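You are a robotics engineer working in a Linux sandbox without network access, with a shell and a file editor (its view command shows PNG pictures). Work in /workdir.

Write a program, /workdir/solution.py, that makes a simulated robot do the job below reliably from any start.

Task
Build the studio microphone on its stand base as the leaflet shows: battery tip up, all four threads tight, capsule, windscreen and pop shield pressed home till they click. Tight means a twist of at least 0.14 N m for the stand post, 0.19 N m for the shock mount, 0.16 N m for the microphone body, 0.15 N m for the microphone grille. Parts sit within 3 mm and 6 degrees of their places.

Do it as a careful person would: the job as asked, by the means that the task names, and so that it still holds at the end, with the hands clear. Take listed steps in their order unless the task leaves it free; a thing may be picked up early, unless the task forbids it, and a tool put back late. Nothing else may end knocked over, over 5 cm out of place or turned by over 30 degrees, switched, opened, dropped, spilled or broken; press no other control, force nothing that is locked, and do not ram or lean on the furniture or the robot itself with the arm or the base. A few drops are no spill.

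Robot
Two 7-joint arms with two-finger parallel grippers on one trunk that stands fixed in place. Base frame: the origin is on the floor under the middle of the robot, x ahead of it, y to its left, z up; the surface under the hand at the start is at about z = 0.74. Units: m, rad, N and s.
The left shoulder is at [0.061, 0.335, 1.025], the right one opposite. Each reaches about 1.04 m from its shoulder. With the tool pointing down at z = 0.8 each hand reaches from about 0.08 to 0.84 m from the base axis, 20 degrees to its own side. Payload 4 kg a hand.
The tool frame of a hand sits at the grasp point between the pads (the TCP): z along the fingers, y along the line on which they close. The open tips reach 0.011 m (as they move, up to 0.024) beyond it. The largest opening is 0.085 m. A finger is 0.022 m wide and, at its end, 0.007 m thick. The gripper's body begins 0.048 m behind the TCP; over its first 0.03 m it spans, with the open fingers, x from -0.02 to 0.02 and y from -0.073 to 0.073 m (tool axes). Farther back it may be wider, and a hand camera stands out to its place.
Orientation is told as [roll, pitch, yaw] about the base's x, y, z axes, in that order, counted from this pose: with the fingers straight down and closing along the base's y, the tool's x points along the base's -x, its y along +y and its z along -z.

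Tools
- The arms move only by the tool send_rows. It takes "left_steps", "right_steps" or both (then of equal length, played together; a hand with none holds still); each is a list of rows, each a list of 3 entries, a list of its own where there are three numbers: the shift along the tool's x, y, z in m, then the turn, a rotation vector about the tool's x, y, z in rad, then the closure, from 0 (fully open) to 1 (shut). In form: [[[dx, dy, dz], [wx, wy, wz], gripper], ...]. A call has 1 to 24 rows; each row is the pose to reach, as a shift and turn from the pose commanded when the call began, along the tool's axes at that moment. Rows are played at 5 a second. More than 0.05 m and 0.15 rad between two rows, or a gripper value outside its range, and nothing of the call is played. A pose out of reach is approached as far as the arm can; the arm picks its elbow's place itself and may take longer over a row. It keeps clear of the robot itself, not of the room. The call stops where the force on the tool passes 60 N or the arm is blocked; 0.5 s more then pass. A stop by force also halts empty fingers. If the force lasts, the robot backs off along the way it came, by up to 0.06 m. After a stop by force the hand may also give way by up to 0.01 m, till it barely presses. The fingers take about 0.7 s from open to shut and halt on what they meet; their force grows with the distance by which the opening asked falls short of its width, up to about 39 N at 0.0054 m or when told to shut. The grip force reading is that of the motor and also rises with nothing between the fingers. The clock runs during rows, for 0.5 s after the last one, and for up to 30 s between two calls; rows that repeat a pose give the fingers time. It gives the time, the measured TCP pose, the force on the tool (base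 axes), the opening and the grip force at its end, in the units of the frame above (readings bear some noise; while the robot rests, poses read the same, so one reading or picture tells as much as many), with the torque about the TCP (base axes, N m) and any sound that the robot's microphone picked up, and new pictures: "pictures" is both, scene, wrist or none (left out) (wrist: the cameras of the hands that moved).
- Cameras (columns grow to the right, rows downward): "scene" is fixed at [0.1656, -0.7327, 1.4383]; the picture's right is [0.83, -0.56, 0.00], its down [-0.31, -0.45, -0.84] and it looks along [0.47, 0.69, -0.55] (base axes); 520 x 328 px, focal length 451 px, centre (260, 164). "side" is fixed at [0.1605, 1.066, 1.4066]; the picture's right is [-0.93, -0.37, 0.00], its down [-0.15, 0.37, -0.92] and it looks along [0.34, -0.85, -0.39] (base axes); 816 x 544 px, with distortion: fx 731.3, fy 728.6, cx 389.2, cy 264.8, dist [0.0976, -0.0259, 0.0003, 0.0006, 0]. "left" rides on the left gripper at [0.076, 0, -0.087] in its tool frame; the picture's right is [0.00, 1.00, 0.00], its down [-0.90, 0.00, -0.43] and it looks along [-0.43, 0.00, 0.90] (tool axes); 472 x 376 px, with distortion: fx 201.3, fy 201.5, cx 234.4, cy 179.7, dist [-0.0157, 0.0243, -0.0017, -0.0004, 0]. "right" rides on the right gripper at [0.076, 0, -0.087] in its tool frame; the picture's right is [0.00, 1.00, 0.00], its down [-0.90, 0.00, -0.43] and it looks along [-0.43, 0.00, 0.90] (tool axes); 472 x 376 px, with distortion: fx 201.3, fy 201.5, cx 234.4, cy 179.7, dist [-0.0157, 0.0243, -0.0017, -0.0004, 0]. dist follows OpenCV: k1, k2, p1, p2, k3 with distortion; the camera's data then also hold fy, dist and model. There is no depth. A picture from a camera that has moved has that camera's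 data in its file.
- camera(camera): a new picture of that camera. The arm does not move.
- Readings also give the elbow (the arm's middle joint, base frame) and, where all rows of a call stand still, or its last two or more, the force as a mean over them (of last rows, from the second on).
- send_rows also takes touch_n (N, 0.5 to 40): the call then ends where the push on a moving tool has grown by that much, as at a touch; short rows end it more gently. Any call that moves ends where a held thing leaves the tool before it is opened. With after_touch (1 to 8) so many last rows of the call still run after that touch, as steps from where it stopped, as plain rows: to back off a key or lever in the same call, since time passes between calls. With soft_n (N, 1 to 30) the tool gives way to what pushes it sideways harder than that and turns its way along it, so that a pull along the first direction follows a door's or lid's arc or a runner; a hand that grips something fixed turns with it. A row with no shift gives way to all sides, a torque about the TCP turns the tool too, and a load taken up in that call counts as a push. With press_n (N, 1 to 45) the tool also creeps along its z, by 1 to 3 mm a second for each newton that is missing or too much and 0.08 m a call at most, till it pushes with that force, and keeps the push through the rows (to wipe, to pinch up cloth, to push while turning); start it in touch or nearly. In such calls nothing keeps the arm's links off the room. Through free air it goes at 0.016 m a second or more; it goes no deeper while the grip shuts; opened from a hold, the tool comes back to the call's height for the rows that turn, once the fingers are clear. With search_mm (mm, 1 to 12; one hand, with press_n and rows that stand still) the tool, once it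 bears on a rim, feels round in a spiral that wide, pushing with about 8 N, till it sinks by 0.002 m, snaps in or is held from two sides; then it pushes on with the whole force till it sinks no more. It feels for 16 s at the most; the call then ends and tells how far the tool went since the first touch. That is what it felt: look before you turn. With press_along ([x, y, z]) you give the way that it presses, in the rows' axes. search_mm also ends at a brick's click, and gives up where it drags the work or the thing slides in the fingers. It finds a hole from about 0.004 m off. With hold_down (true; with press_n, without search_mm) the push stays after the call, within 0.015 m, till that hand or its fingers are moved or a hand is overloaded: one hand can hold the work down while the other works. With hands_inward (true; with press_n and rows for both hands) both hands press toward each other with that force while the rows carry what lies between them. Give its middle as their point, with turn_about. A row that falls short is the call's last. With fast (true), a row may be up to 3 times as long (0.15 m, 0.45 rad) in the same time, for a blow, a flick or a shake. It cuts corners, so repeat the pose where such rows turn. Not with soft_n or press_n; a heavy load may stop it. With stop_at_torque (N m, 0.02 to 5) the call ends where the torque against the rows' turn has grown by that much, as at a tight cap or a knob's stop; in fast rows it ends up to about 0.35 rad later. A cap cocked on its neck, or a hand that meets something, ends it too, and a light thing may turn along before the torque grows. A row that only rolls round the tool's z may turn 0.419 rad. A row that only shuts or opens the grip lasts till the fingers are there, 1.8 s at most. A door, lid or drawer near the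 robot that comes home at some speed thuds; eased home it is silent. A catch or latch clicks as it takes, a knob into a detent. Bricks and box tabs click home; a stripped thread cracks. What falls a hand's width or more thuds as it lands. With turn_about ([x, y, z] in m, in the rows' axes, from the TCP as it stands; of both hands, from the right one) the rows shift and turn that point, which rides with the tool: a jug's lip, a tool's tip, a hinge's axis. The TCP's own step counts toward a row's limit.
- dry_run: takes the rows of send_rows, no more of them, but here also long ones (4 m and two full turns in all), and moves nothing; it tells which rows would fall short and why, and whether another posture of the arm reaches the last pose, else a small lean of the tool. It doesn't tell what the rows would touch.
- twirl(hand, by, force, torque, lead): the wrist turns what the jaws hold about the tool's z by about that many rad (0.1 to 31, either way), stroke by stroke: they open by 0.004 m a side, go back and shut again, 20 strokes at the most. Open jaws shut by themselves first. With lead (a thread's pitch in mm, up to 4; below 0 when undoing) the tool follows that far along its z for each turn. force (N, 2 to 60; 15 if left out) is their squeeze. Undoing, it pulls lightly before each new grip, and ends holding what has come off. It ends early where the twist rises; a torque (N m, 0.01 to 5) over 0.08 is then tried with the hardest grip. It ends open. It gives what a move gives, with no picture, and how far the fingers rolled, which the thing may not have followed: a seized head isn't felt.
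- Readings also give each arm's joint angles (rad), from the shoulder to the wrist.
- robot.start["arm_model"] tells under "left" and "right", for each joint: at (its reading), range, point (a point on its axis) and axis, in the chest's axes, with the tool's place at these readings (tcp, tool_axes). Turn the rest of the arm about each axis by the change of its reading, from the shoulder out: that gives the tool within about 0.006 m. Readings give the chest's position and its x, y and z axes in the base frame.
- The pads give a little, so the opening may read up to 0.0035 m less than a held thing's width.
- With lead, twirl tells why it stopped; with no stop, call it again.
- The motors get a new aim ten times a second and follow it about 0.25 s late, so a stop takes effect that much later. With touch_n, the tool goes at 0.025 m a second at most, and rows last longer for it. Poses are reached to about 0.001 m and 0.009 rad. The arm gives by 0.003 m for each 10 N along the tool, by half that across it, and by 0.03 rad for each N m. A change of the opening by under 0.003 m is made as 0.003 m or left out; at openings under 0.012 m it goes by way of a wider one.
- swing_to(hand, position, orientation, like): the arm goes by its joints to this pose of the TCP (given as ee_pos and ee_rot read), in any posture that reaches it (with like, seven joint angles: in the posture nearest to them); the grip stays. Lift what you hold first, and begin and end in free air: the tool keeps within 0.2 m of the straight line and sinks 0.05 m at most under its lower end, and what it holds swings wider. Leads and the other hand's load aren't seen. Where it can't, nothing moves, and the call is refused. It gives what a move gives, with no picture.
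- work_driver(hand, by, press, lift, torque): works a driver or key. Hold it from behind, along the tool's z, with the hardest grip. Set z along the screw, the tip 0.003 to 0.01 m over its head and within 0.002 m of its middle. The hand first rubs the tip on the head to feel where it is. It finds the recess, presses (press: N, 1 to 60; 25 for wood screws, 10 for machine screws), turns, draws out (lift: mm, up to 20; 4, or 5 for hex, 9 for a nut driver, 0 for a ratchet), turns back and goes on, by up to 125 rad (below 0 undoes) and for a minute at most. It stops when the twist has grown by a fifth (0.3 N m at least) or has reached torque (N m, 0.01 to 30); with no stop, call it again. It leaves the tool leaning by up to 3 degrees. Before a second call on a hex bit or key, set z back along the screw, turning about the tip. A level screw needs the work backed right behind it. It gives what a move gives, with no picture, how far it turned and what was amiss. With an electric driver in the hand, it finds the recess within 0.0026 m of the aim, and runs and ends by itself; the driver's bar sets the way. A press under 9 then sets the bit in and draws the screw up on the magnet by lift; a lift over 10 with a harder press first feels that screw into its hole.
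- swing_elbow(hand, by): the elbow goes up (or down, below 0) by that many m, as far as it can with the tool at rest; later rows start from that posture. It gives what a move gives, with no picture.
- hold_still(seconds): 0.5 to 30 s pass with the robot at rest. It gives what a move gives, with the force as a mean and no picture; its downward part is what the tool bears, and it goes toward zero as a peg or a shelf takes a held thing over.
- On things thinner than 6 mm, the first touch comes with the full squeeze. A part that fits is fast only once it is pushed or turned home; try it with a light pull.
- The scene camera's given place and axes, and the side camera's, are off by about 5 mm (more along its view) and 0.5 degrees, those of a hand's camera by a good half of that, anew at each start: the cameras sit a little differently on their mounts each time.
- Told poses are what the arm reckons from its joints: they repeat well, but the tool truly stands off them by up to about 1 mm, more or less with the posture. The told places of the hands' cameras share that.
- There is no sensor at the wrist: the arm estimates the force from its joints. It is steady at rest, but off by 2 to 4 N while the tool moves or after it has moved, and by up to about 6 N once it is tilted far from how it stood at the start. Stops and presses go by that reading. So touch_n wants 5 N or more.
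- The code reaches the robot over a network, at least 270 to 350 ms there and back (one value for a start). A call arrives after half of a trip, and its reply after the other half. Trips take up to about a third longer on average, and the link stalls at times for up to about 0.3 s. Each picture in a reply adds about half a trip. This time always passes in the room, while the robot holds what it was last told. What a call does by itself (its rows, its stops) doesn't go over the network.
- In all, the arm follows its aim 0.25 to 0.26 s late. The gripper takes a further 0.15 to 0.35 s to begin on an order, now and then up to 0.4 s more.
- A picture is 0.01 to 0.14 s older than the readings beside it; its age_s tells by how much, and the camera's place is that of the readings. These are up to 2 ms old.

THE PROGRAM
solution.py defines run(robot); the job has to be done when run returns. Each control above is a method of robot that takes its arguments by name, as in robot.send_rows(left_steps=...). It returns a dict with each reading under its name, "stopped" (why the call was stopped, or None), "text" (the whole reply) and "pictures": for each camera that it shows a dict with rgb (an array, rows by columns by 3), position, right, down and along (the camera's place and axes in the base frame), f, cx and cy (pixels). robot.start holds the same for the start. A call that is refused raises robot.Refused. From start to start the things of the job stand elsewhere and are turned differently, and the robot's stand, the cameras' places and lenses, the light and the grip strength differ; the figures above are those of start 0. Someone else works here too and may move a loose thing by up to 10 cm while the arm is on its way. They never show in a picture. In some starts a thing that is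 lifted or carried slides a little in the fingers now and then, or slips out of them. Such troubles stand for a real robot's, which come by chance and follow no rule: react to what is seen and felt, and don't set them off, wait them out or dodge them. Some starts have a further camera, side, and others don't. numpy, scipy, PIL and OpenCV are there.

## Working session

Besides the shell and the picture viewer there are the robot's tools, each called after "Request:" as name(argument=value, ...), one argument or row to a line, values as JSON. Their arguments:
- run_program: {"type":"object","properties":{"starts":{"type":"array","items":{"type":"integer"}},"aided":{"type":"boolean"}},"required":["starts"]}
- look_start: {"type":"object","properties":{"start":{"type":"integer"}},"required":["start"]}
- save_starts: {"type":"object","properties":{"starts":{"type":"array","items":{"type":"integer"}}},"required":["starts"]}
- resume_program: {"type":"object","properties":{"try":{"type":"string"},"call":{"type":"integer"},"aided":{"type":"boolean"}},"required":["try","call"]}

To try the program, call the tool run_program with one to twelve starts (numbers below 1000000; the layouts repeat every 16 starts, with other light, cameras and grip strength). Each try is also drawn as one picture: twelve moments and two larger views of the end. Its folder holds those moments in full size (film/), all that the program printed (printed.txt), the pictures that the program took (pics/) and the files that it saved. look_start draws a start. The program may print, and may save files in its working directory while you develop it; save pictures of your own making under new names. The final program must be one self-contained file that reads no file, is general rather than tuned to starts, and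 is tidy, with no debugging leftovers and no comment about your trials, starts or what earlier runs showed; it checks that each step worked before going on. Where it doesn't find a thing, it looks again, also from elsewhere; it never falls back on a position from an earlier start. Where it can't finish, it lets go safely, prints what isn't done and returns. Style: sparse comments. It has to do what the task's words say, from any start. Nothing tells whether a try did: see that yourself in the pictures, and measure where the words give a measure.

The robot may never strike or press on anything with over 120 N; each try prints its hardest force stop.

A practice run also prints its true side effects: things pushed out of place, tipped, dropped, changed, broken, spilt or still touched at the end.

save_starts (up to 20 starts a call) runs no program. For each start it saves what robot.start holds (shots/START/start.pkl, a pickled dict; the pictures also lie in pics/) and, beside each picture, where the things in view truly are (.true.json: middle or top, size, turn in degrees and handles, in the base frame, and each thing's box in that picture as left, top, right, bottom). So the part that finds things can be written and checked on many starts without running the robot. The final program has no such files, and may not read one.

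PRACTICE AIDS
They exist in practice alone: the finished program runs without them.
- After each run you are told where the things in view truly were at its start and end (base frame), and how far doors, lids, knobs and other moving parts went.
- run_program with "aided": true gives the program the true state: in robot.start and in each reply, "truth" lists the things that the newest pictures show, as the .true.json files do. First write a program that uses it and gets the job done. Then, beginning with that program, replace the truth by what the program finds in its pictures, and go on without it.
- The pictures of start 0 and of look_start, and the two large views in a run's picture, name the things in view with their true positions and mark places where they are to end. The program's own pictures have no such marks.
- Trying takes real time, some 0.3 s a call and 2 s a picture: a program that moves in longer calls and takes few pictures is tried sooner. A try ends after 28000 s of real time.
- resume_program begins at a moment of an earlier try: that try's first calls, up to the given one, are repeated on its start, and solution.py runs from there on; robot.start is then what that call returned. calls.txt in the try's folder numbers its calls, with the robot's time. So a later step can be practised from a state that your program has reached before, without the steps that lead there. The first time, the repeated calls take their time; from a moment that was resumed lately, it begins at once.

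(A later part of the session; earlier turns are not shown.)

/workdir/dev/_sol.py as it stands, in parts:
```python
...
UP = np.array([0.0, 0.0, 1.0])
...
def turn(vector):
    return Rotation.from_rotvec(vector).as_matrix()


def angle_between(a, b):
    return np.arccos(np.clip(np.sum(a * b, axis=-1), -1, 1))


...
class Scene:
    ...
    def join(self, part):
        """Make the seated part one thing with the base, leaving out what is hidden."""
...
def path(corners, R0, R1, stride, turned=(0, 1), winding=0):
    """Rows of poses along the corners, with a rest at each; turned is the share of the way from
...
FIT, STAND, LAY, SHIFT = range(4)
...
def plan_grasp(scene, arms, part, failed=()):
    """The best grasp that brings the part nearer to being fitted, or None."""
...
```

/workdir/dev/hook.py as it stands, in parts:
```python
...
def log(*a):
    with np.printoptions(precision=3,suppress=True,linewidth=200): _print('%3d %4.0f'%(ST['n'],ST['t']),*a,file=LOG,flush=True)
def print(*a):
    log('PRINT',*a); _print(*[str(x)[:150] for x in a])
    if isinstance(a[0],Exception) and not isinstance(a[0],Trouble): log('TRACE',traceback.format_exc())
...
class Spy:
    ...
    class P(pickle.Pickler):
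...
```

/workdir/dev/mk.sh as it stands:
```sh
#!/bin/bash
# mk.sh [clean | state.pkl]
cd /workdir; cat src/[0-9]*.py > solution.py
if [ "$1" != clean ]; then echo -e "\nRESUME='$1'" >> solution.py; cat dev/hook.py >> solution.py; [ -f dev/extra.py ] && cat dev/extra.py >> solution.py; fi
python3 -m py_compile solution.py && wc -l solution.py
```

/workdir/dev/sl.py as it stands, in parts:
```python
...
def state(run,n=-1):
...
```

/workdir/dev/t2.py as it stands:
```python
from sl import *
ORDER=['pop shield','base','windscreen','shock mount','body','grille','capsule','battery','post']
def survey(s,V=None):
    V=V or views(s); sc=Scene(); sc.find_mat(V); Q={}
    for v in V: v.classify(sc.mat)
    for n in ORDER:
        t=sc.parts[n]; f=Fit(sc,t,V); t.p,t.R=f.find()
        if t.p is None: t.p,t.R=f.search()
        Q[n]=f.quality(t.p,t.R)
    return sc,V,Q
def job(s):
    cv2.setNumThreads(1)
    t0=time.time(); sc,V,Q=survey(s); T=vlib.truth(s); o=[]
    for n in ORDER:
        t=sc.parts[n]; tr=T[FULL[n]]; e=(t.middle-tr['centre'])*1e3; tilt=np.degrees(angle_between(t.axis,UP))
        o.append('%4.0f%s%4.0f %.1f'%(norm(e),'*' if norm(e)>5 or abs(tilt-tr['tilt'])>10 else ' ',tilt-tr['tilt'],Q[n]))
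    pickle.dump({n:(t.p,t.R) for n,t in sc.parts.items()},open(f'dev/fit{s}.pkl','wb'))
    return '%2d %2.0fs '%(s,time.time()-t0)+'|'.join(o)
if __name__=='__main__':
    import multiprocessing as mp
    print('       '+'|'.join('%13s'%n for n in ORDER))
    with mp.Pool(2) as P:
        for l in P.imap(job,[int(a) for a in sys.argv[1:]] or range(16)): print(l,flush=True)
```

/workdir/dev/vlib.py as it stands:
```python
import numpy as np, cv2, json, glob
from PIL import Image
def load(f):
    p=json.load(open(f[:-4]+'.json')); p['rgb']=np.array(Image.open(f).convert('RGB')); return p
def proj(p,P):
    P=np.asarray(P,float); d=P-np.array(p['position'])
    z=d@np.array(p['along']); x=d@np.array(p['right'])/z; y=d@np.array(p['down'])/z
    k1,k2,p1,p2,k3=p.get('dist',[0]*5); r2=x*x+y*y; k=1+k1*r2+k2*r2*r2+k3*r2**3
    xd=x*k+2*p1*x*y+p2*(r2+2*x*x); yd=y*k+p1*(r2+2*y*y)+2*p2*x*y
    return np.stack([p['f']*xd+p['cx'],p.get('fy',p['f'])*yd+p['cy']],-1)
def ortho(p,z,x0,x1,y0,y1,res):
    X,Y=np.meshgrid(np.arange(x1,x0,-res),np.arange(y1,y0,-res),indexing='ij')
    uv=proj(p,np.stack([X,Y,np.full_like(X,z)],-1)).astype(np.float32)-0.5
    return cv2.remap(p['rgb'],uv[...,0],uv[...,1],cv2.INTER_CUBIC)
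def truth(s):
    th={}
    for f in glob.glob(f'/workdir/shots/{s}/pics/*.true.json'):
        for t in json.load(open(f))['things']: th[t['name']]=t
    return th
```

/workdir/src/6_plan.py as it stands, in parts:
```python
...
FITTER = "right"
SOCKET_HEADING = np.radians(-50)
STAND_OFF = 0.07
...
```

```bash
cd /workdir; export OMP_NUM_THREADS=1 OPENBLAS_NUM_THREADS=1; cat dev/sl.py | head -60; for d in runs/031_* runs/032_*; do echo $d $(grep "== step pop" $d/log.txt | head -1) $(grep "tower" $d/log.txt | tail -1 | cut -c1-60) $(grep "pick pop" $d/log.txt | tr '\n' ' '); done
```

```text
"""loads the src parts as one module"""
import glob,types,sys
sys.path.insert(0,'/workdir/dev')
src=''.join(open(f).read() for f in sorted(glob.glob('/workdir/src/[0-9]*.py')))
if open('/workdir/dev/_sol.py').read()!=src: open('/workdir/dev/_sol.py','w').write(src)
from _sol import *
import _sol as S
import vlib, json, pickle, time
from PIL import Image
FULL={'base':'stand base','post':'stand post','shock mount':'shock mount','body':'microphone body','battery':'microphone battery','capsule':'microphone capsule','grille':'microphone grille','windscreen':'foam windscreen','pop shield':'pop shield'}
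def picfiles(d): return [f for f in sorted(glob.glob(f'{d}/pics/*.png')) if '/000' not in f and ('left' in f or 'right' in f)]
def mkview(f,gap=.085,c=np.zeros(6)):
    p=vlib.load(f); v=View(p,c,gap); v.file=f
    K=np.array([[v.focal[0],0,v.centre[0]],[0,v.focal[1],v.centre[1]],[0,0,1]]); v.rgb=cv2.undistort(p['rgb'],K,np.array(p['dist'])); return v
def views(s): return [mkview(f) for f in picfiles(f'/workdir/surv/{s}')]
PAL=np.array([(255,0,255),(200,160,100),(70,120,120),(230,230,200),(90,90,90),(0,0,0),(120,0,0),(170,190,255),(200,200,60),(255,200,0),(255,255,255),(0,160,0),(130,100,200),(255,80,0),(0,255,255)],np.uint8)
def crop(v,t,p=None,R=None,sc=4,w=40,lines=True):
    p=t.p if p is None else p; R=t.R if R is None else R
    c=v.project(p+R[:,2]*t.length/2); M=np.array([[sc,0,sc*(w-c[0])],[0,sc,sc*(w-c[1])]],float)
    im=cv2.warpAffine(v.rgb,M,(2*w*sc,2*w*sc),flags=cv2.INTER_CUBIC)
    uv=(v.project(placed(t.corners,p,R))-c+w)*sc
    for i in range(len(t.pieces)*lines):
        cv2.polylines(im,[cv2.convexHull(np.clip(uv[t.cuts[i]:t.cuts[i+1]]*16,-1e5,1e5).astype(np.int32))],True,(0,255,255),1,cv2.LINE_AA,4)
    return im
def sheet(ims,cols,out='/tmp/m.png'):
    h=max(i.shape[0] for i in ims);w=max(i.shape[1] for i in ims); W=np.zeros((h*((len(ims)+cols-1)//cols),w*cols,3),np.uint8)
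    for k,i in enumerate(ims): W[k//cols*h:k//cols*h+i.shape[0],k%cols*w:k%cols*w+i.shape[1]]=i
    Image.fromarray(W).save(out)
def looks(run):
    d=glob.glob(f'/workdir/runs/{run}*')[0] if '/' not in run else run; out={}; f=open(d+'/looks.pkl','rb')
    while True:
        try: l=pickle.load(f)
        except EOFError: break
        out[l['n']]=l
    F=sorted(picfiles(d),key=lambda f:int(f.split('/')[-1].split('_')[0]))[-len(out):]
    for l,f in zip(out.values(),F): l['file']=f; assert l['hand'] in f
    return out
def scene_of(l):
    sc=Scene(); m=object.__new__(Mat); m.p,m.R=l['mat']; m.leaflet_normal=np.array([-np.cos(LEAFLET_LEAN),0,np.sin(LEAFLET_LEAN)]); sc.mat=m
    for name,(place,pieces) in FIXTURES.items():
        f=Thing(name,pieces); f.p,f.R=m.p+m.R@place,m.R; sc.fixtures.append(f); sc.holder=f
    for n in SHAPES:
        if n in l['parts']: sc.parts[n].p,sc.parts[n].R=l['parts'][n]
        else: sc.join(sc.parts[n])
    if l['n']>60: sc.fitted.append(sc.base)
    return sc
def view_of(l,sc=None,c=None):
    v=mkview(l['file'],l['gap'],l['corr'] if c is None else c)
    if sc: v.classify(sc.mat)
    return v
def cls(v):
    im=PAL[v.odds[...,:-1].argmax(2)]; im[~v.seen]//=3; return im
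def outline(v,things,im=None):
    im=(v.rgb if im is None else im).copy()
    for t in things:
        uv=v.project(placed(t.corners,t.p,t.R))
        for i in range(len(t.pieces)): cv2.polylines(im,[cv2.convexHull(np.clip(uv[t.cuts[i]:t.cuts[i+1]]*16,-1e5,1e5).astype(np.int32))],True,(0,255,255),1,cv2.LINE_AA,4)
    return im
def state(run,n=-1):
    d=glob.glob(f'/workdir/runs/{run}')[0]; f=sorted(glob.glob(d+'/state*.pkl'))[n] if n<0 else d+'/state%03d.pkl'%n
runs/031_start17 600 1914 == step pop shield 605 1928 tower at (343.4 -100.4 758.0) tilt 0 err (-0.6 0.6 611 1948 pick pop shield r F a45 lean 48 m12 w18
runs/031_start19 474 1560 == step pop shield 479 1573 tower at (341.2 -39.4 758.0) tilt 0 err (-0.8 0.6 0 484 1584 pick pop shield r F a45 lean 48 m12 w18
runs/031_start20 491 1675 == step pop shield 496 1688 tower at (375.2 -30.2 758.0) tilt 0 err (0.2 0.8 0. 502 1703 pick pop shield r F a62 lean 65 m12 w18
runs/031_start24 531 1698 == step pop shield 536 1710 tower at (375.3 -35.4 758.0) tilt 0 err (1.3 -0.4 0 541 1722 pick pop shield r F a45 lean 48 m12 w18
runs/031_start25 546 1837 == step pop shield 551 1851 tower at (331.3 -36.6 758.0) tilt 0 err (-0.7 1.4 0 556 1863 pick pop shield r F a45 lean 47 m12 w18
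runs/031_start28 516 1663 == step pop shield 521 1677 tower at (437.6 -32.4 758.0) tilt 0 err (-0.4 -0.4 527 1696 pick pop shield r F a55 lean 56 m12 w18
runs/031_start29 510 1680 == step pop shield 515 1693 tower at (381.0 -26.5 758.0) tilt 0 err (1.0 -0.5 0 520 1706 pick pop shield r F a45 lean 49 m12 w18
runs/031_start30 541 1812 == step pop shield 546 1825 tower at (439.9 -38.9 758.0) tilt 0 err (-1.1 0.1 0 551 1838 pick pop shield r F a45 lean 48 m12 w18
runs/031_start34 499 1681 == step pop shield 554 1829 tower at (425.3 -34.6 758.0) tilt 0 err (-0.7 1.4 0 509 1707 pick pop shield r F a45 lean 46 m12 w18 559 1842 pick pop shield r F a68 lean 22 m12 w18
runs/031_start37 477 1588 == step pop shield 482 1602 tower at (327.2 0.9 758.0) tilt 0 err (1.2 -0.1 0.0 488 1620 pick pop shield r F a45 lean 47 m12 w18
runs/031_start39 478 1653 == step pop shield 483 1667 tower at (466.6 -119.3 758.0) tilt 0 err (0.6 -1.3 488 1679 pick pop shield r F a45 lean 47 m12 w18
runs/031_start4 474 1622 == step pop shield 479 1636 tower at (373.4 -35.1 758.0) tilt 0 err (0.4 -0.1 0 485 1651 pick pop shield r F a62 lean 65 m12 w18
runs/032_start25 656 2028 == step pop shield 688 2110 tower at (335.5 -44.0 758.0) tilt 0 err (-0.5 1.0 0 694 2129 pick pop shield r F a45 lean 48 m12 w18
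runs/032_start37 526 1691 == step pop shield 531 1704 tower at (327.9 -1.4 758.0) tilt 0 err (0.9 0.6 0.0 536 1716 pick pop shield r F a45 lean 48 m12 w18
```

```bash
cd /workdir; export OMP_NUM_THREADS=1 OPENBLAS_NUM_THREADS=1; sed -n 60,80p dev/sl.py; cat dev/t11.py | head -40; sed -n '/== step pop/,$p' runs/032_start25/log.txt | cut -c1-170
```

```text
    d=glob.glob(f'/workdir/runs/{run}')[0]; f=sorted(glob.glob(d+'/state*.pkl'))[n] if n<0 else d+'/state%03d.pkl'%n
    def rv(o,memo):
        if isinstance(o,dict) and '__cls' in o:
            if id(o) not in memo:
                memo[id(o)]=x=object.__new__(getattr(S,o['__cls']))
                for k,v in o.items():
                    if k!='__cls': setattr(x,k,rv(v,memo))
            return memo[id(o)]
        if isinstance(o,dict): return {k:rv(v,memo) for k,v in o.items()}
        if isinstance(o,list): return [rv(v,memo) for v in o]
        return o
    raw=pickle.load(open(f,'rb')); st=rv(raw,{}); arms={}
    for h in SIDES: arms[h]=a=object.__new__(Arm); vars(a).update(st['arms'][h])
    return st['scene'],arms
def topview(sc,out='/tmp/m.png',hands=()):
    im=np.full((700,1000,3),230,np.uint8); P=lambda p:np.int32(np.c_[500-p[...,1].ravel()*1000,900-p[...,0].ravel()*1000])
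    cv2.polylines(im,[P(placed(np.array([[0,-.275,0],[0,.275,0],[.4,.275,0],[.4,-.275,0.]]),sc.mat.p,sc.mat.R))],True,(0,120,120))
    cv2.polylines(im,[P(placed(np.array([[.25,-.215,0],[.25,.215,0]]),sc.mat.p,sc.mat.R))],True,(0,0,0))
    for t in sc.things():
        c=placed(t.corners,t.p,t.R)
        for i in range(len(t.pieces)): cv2.polylines(im,[cv2.convexHull(P(c[t.cuts[i]:t.cuts[i+1]]))],True,(200,0,0))
"""slide of the held part from the hold look"""
from sl import *
import os
def job(run):
    cv2.setNumThreads(1); out=[]
    for k,l in looks(run).items():
        n=l['load']; t=(l['truth'] or {}).get(FULL.get(n))
        if not n or not t or l['parts'][n][0] is None: continue
        sc=scene_of(l); v=view_of(l,sc); part=sc.parts[n]; f=Fit(sc,part,[v])
        if norm((part.p-sc.base.p)[:2])<.03: continue
        ps=part.p-UP*np.arange(-.008,.04,.001)[:,None]
        e=f.evidence(ps,np.tile(part.R,(len(ps),1,1)),rim=bool(int(sys.argv[1]))); p=ps[e.argmax()]
        p2,R2=f.adjust(p,part.R,[.001,.001,.003,0,0,0]) if part.round else f.adjust(p,part.R,[.001,.001,.003,0,.05,0],part.p+part.R[:,2]*.038,part.R)
        true=(part.middle-t['centre'])[2]
        out.append((n,run,k,true*1e3,(part.p-p)[2]*1e3,(part.p-p2)[2]*1e3,f.quality(p2,R2),np.degrees(angle_between(R2[:,2],UP)),t['tilt']))
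    return out
if __name__=='__main__':
    import multiprocessing as mp
    runs=[os.path.basename(d) for d in sorted(glob.glob('runs/027*')+glob.glob('runs/03[124]*'))]
    with mp.Pool(2) as P: out=sum(P.map(job,['/workdir/runs/'+r for r in runs]),[])
    for n in SEATS:
        o=[x for x in out if x[0]==n]; a=np.array([x[3:] for x in o]); d1=a[:,1]-a[:,0]; d2=a[:,2]-a[:,0]
        print('%-12s'%n,len(o),'scan %.1f+-%.1f max %.1f'%(d1.mean(),d1.std(),abs(d1).max()),'adj %.1f+-%.1f max %.1f'%(d2.mean(),d2.std(),abs(d2).max()),'qmin %.1f'%a[:,3].min(),' '.join('%s:%.0f/%.0f'%(x[1][15:].replace('_start','.'),x[3],x[5]) for x in o if abs(x[3])>2.5 or abs(x[5]-x[3])>2.5))
    print([(round(x[7]),x[8]) for x in out if x[0]=='pop shield'])
656 2028 == step pop shield
661 2043 tower at (335.1 -44.0 758.0) tilt 0 err (-0.9 1.0 0.0) dtilt 0 dyaw 0.3
663 2048 review 1 pop shield at (583.7 83.1 861.0) tilt 2 err (1.7 -1.9 -0.0) dtilt -2 q 1.6 
665 2052 review 2 pop shield at (582.7 83.8 860.9) tilt 2 err (0.7 -1.2 -0.1) dtilt -2 q 1.5 
665 2052 PRINT the pop shield is out of the hands' reach
665 2052 == step pop shield
665 2052 survey for: ['pop shield']
688 2110 tower at (335.5 -44.0 758.0) tilt 0 err (-0.5 1.0 0.0) dtilt 0 dyaw -1.2
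691 2122 review 1 pop shield at (585.5 81.9 861.0) tilt 1 err (3.5 -3.1 -0.0) dtilt -3 q 1.5 
693 2126 review 2 pop shield at (581.9 83.8 860.9) tilt 3 err (-0.1 -1.2 -0.1) dtilt -1 q 1.4 
694 2129 pick pop shield r F a45 lean 48 m12 w18
705 2161 hold  (1.4 0.4 1.4) dtilt 0
710 2171     touch at +22.7 F [1.5 1.2 0.1]
711 2179     send_rows ['the right tool went since the first touch: [-0.0001, -0.0013, 0.0005]', 'stopped in row 2 (right hand): it sank and bears again, or is held from 
711 2179     press 9 (353.2 -106.2 812.1) [1.2 0.5 2.1]
711 2179 feel_in True (1.7 0.2 3.7)
712 2182     send_rows ['heard: snap']
712 2182     press 30 (353.5 -106.5 810.0) [ 1.  -2.4 30.1]
718 2199 end real 1288 cpu 194
718 2199 END {'name': 'stand base', 'centre': [0.336, -0.045, 0.758], 'size': [0.14, 0.14, 0.036], 'yaw': 17.0, 'tilt': 0}
718 2199 END {'name': 'microphone battery', 'centre': [0.335, -0.045, 0.892], 'size': [0.014, 0.014, 0.05], 'yaw': 97.0, 'tilt': 0}
718 2199 END {'name': 'stand post', 'centre': [0.336, -0.045, 0.792], 'size': [0.022, 0.022, 0.052], 'yaw': 82.0, 'tilt': 0}
718 2199 END {'name': 'shock mount', 'centre': [0.336, -0.045, 0.825], 'size': [0.055, 0.055, 0.034], 'yaw': 179.0, 'tilt': 0}
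718 2199 END {'name': 'microphone body', 'centre': [0.336, -0.045, 0.864], 'size': [0.044, 0.044, 0.078], 'yaw': 90.0, 'tilt': 0}
718 2199 END {'name': 'microphone capsule', 'centre': [0.336, -0.045, 0.92], 'size': [0.027, 0.027, 0.034], 'yaw': -75.0, 'tilt': 0}
718 2199 END {'name': 'microphone grille', 'centre': [0.336, -0.045, 0.923], 'size': [0.043, 0.043, 0.056], 'yaw': 93.0, 'tilt': 0}
718 2199 END {'name': 'foam windscreen', 'centre': [0.336, -0.045, 0.934], 'size': [0.057, 0.057, 0.055], 'yaw': -147.0, 'tilt': 0}
718 2199 END {'name': 'pop shield', 'centre': [0.351, -0.096, 0.865], 'size': [0.08, 0.012, 0.218], 'yaw': 18.0, 'tilt': 0}
```

```bash
cd /workdir; export OMP_NUM_THREADS=1 OPENBLAS_NUM_THREADS=1; cat > dev/t12.py <<'EOF'
"""shield FIT plan over base headings"""
from sl import *
import os
def job(d):
    cv2.setNumThreads(1)
    n=[int(l.split()[0]) for l in open(d+'/log.txt') if '== step pop' in l][0]
    sc,arms=state(d[len('/workdir/runs/'):],n); sh=sc.parts['pop shield']; out=[]
    h0=np.degrees(np.arctan2(sc.base.R[1,0],sc.base.R[0,0]))
    for h in range(-110,11,10):
        sc.base.R=turn(UP*np.radians(h)); s=''
        for tilt in (-2,2):
            sh.p,sh.R=sc.holder.p,sc.holder.R@turn(np.array([0,np.radians(tilt),0]))
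            g=plan_grasp(sc,arms,sh)
            s+='--' if g is None else g.arm.hand[0]+('FSLX'[g.use] if g.use else '%d'%(np.degrees(angle_between(-g.R[:,2],sh.axis))//10))
        out.append(s)
    return '%-12s %.2f %5.2f h%4.0f '%(os.path.basename(d),*sc.base.p[:2],h0)+' '.join(out)
if __name__=='__main__':
    import multiprocessing as mp
    print(' '*30+' '.join('%4d'%h for h in range(-110,11,10)))
    with mp.Pool(2) as P:
        for l in P.imap(job,sorted(glob.glob('/workdir/runs/031_*')+glob.glob('/workdir/runs/032_*'))): print(l,flush=True)
EOF
time python3 dev/t12.py
```

```text
                              -110 -100  -90  -80  -70  -60  -50  -40  -30  -20  -10    0   10
031_start17  0.34 -0.10 h -53 rLrL rLrL r4r4 r4r4 r4r4 r4r4 r4r4 r4r4 r4r4 r4r4 r4r4 r4r4 rLrL
031_start19  0.34 -0.04 h -67 --rL --rL r4r4 r4r4 r4r4 r4r4 r4r4 r4r4 r4r4 r4r4 r4r4 r4r4 --rL
031_start20  0.38 -0.03 h -51 rLrL rLrL r5r6 r5r6 r6r6 r6r6 r6r6 r6r6 r6r6 rLrL rLrL rLrL rLrL
031_start24  0.38 -0.04 h -60 ---- ---- r4r4 r4r4 r4r4 r4r4 r4r4 r4r4 r4r4 r4r4 r4r4 ---- ----
031_start25  0.33 -0.04 h -65 ---- ---- ---- r4r4 r4r4 r4r4 r4r4 r4r4 r4r4 r4r4 r4r4 r4r4 ----
031_start28  0.44 -0.03 h -65 rLrL r6r6 r5r5 r5r6 r5r6 r5r6 r5r6 r5r6 r4r4 rLrL rLrL rLrL rLrL
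031_start29  0.38 -0.03 h -60 rLrL rLrL r4r4 r4r4 r4r4 r4r4 r4r4 r4r4 r4r4 r4r4 rLrL rLrL rLrL
031_start30  0.44 -0.04 h -62 --rL --r5 r4r4 r4r4 r4r4 r4r4 r4r4 r4r4 r4r4 --rL --rL --rL --rL
031_start34  0.43 -0.03 h -70 rLrL r6r6 r4r4 r4r4 r4r4 r4r4 r4r4 r4r4 r4r4 rLrL rLrL rLrL rLrL
031_start37  0.33  0.00 h -61 rLrL rLrL rLrL r4r4 r4r4 r4r4 r4r4 r4r4 r4r4 r4r4 r4r4 r4r4 rLrL
031_start39  0.47 -0.12 h -49 r5r5 r4r4 r4r4 r4r4 r4r4 r4r4 r4r4 r4r4 r4r4 rLrL rLrL rLrL rLrL
031_start4   0.37 -0.04 h -48 rLrL rLrL r5r6 r5r6 r6r6 r6r6 r6r6 r6r6 r6r6 rLrL rLrL rLrL rLrL
032_start25  0.34 -0.04 h -76 ---- ---- ---- r4r4 r4r4 r4r4 r4r4 r4r4 r4r4 r4r4 r4r4 r4r4 ----
032_start37  0.33 -0.00 h -66 rLrL rLrL rLrL r4r4 r4r4 r4r4 r4r4 r4r4 r4r4 r4r4 r4r4 r4r4 rLrL
real	1m54.546s
user	3m26.383s
sys	0m1.322s
```

```bash
cd /workdir; export OMP_NUM_THREADS=1 OPENBLAS_NUM_THREADS=1; sed -i 's/SOCKET_HEADING = np.radians(-50)/SOCKET_HEADING = np.radians(-42)/' src/6_plan.py; dev/mk.sh; (time python3 dev/t2.py 0 1) 2>&1 | tail -8; (time python3 dev/mock.py 0 1) 2>&1 | tail -8
```

```text
1740 solution.py
          pop shield|         base|   windscreen|  shock mount|         body|       grille|      capsule|      battery|         post
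 0 12s    4   -0 2.5|   1   -2 3.4|   1    0 3.2|   1    0 2.7|   1   -1 2.6|   3   -1 2.6|   3   -0 2.1|   0    0 2.4|   2    0 2.0
 1 10s    2    1 2.3|   5*  -1 3.3|   3    0 3.2|   5*   2 2.5|   4   -1 2.3|   4    1 2.3|   5    0 1.7|   3    0 1.3|   3    0 1.7

real	0m12.528s
user	0m20.947s
sys	0m1.362s
0 ok 441c 159s 
1 ok 430c 150s 

real	2m42.751s
user	5m2.605s
sys	0m7.406s
```

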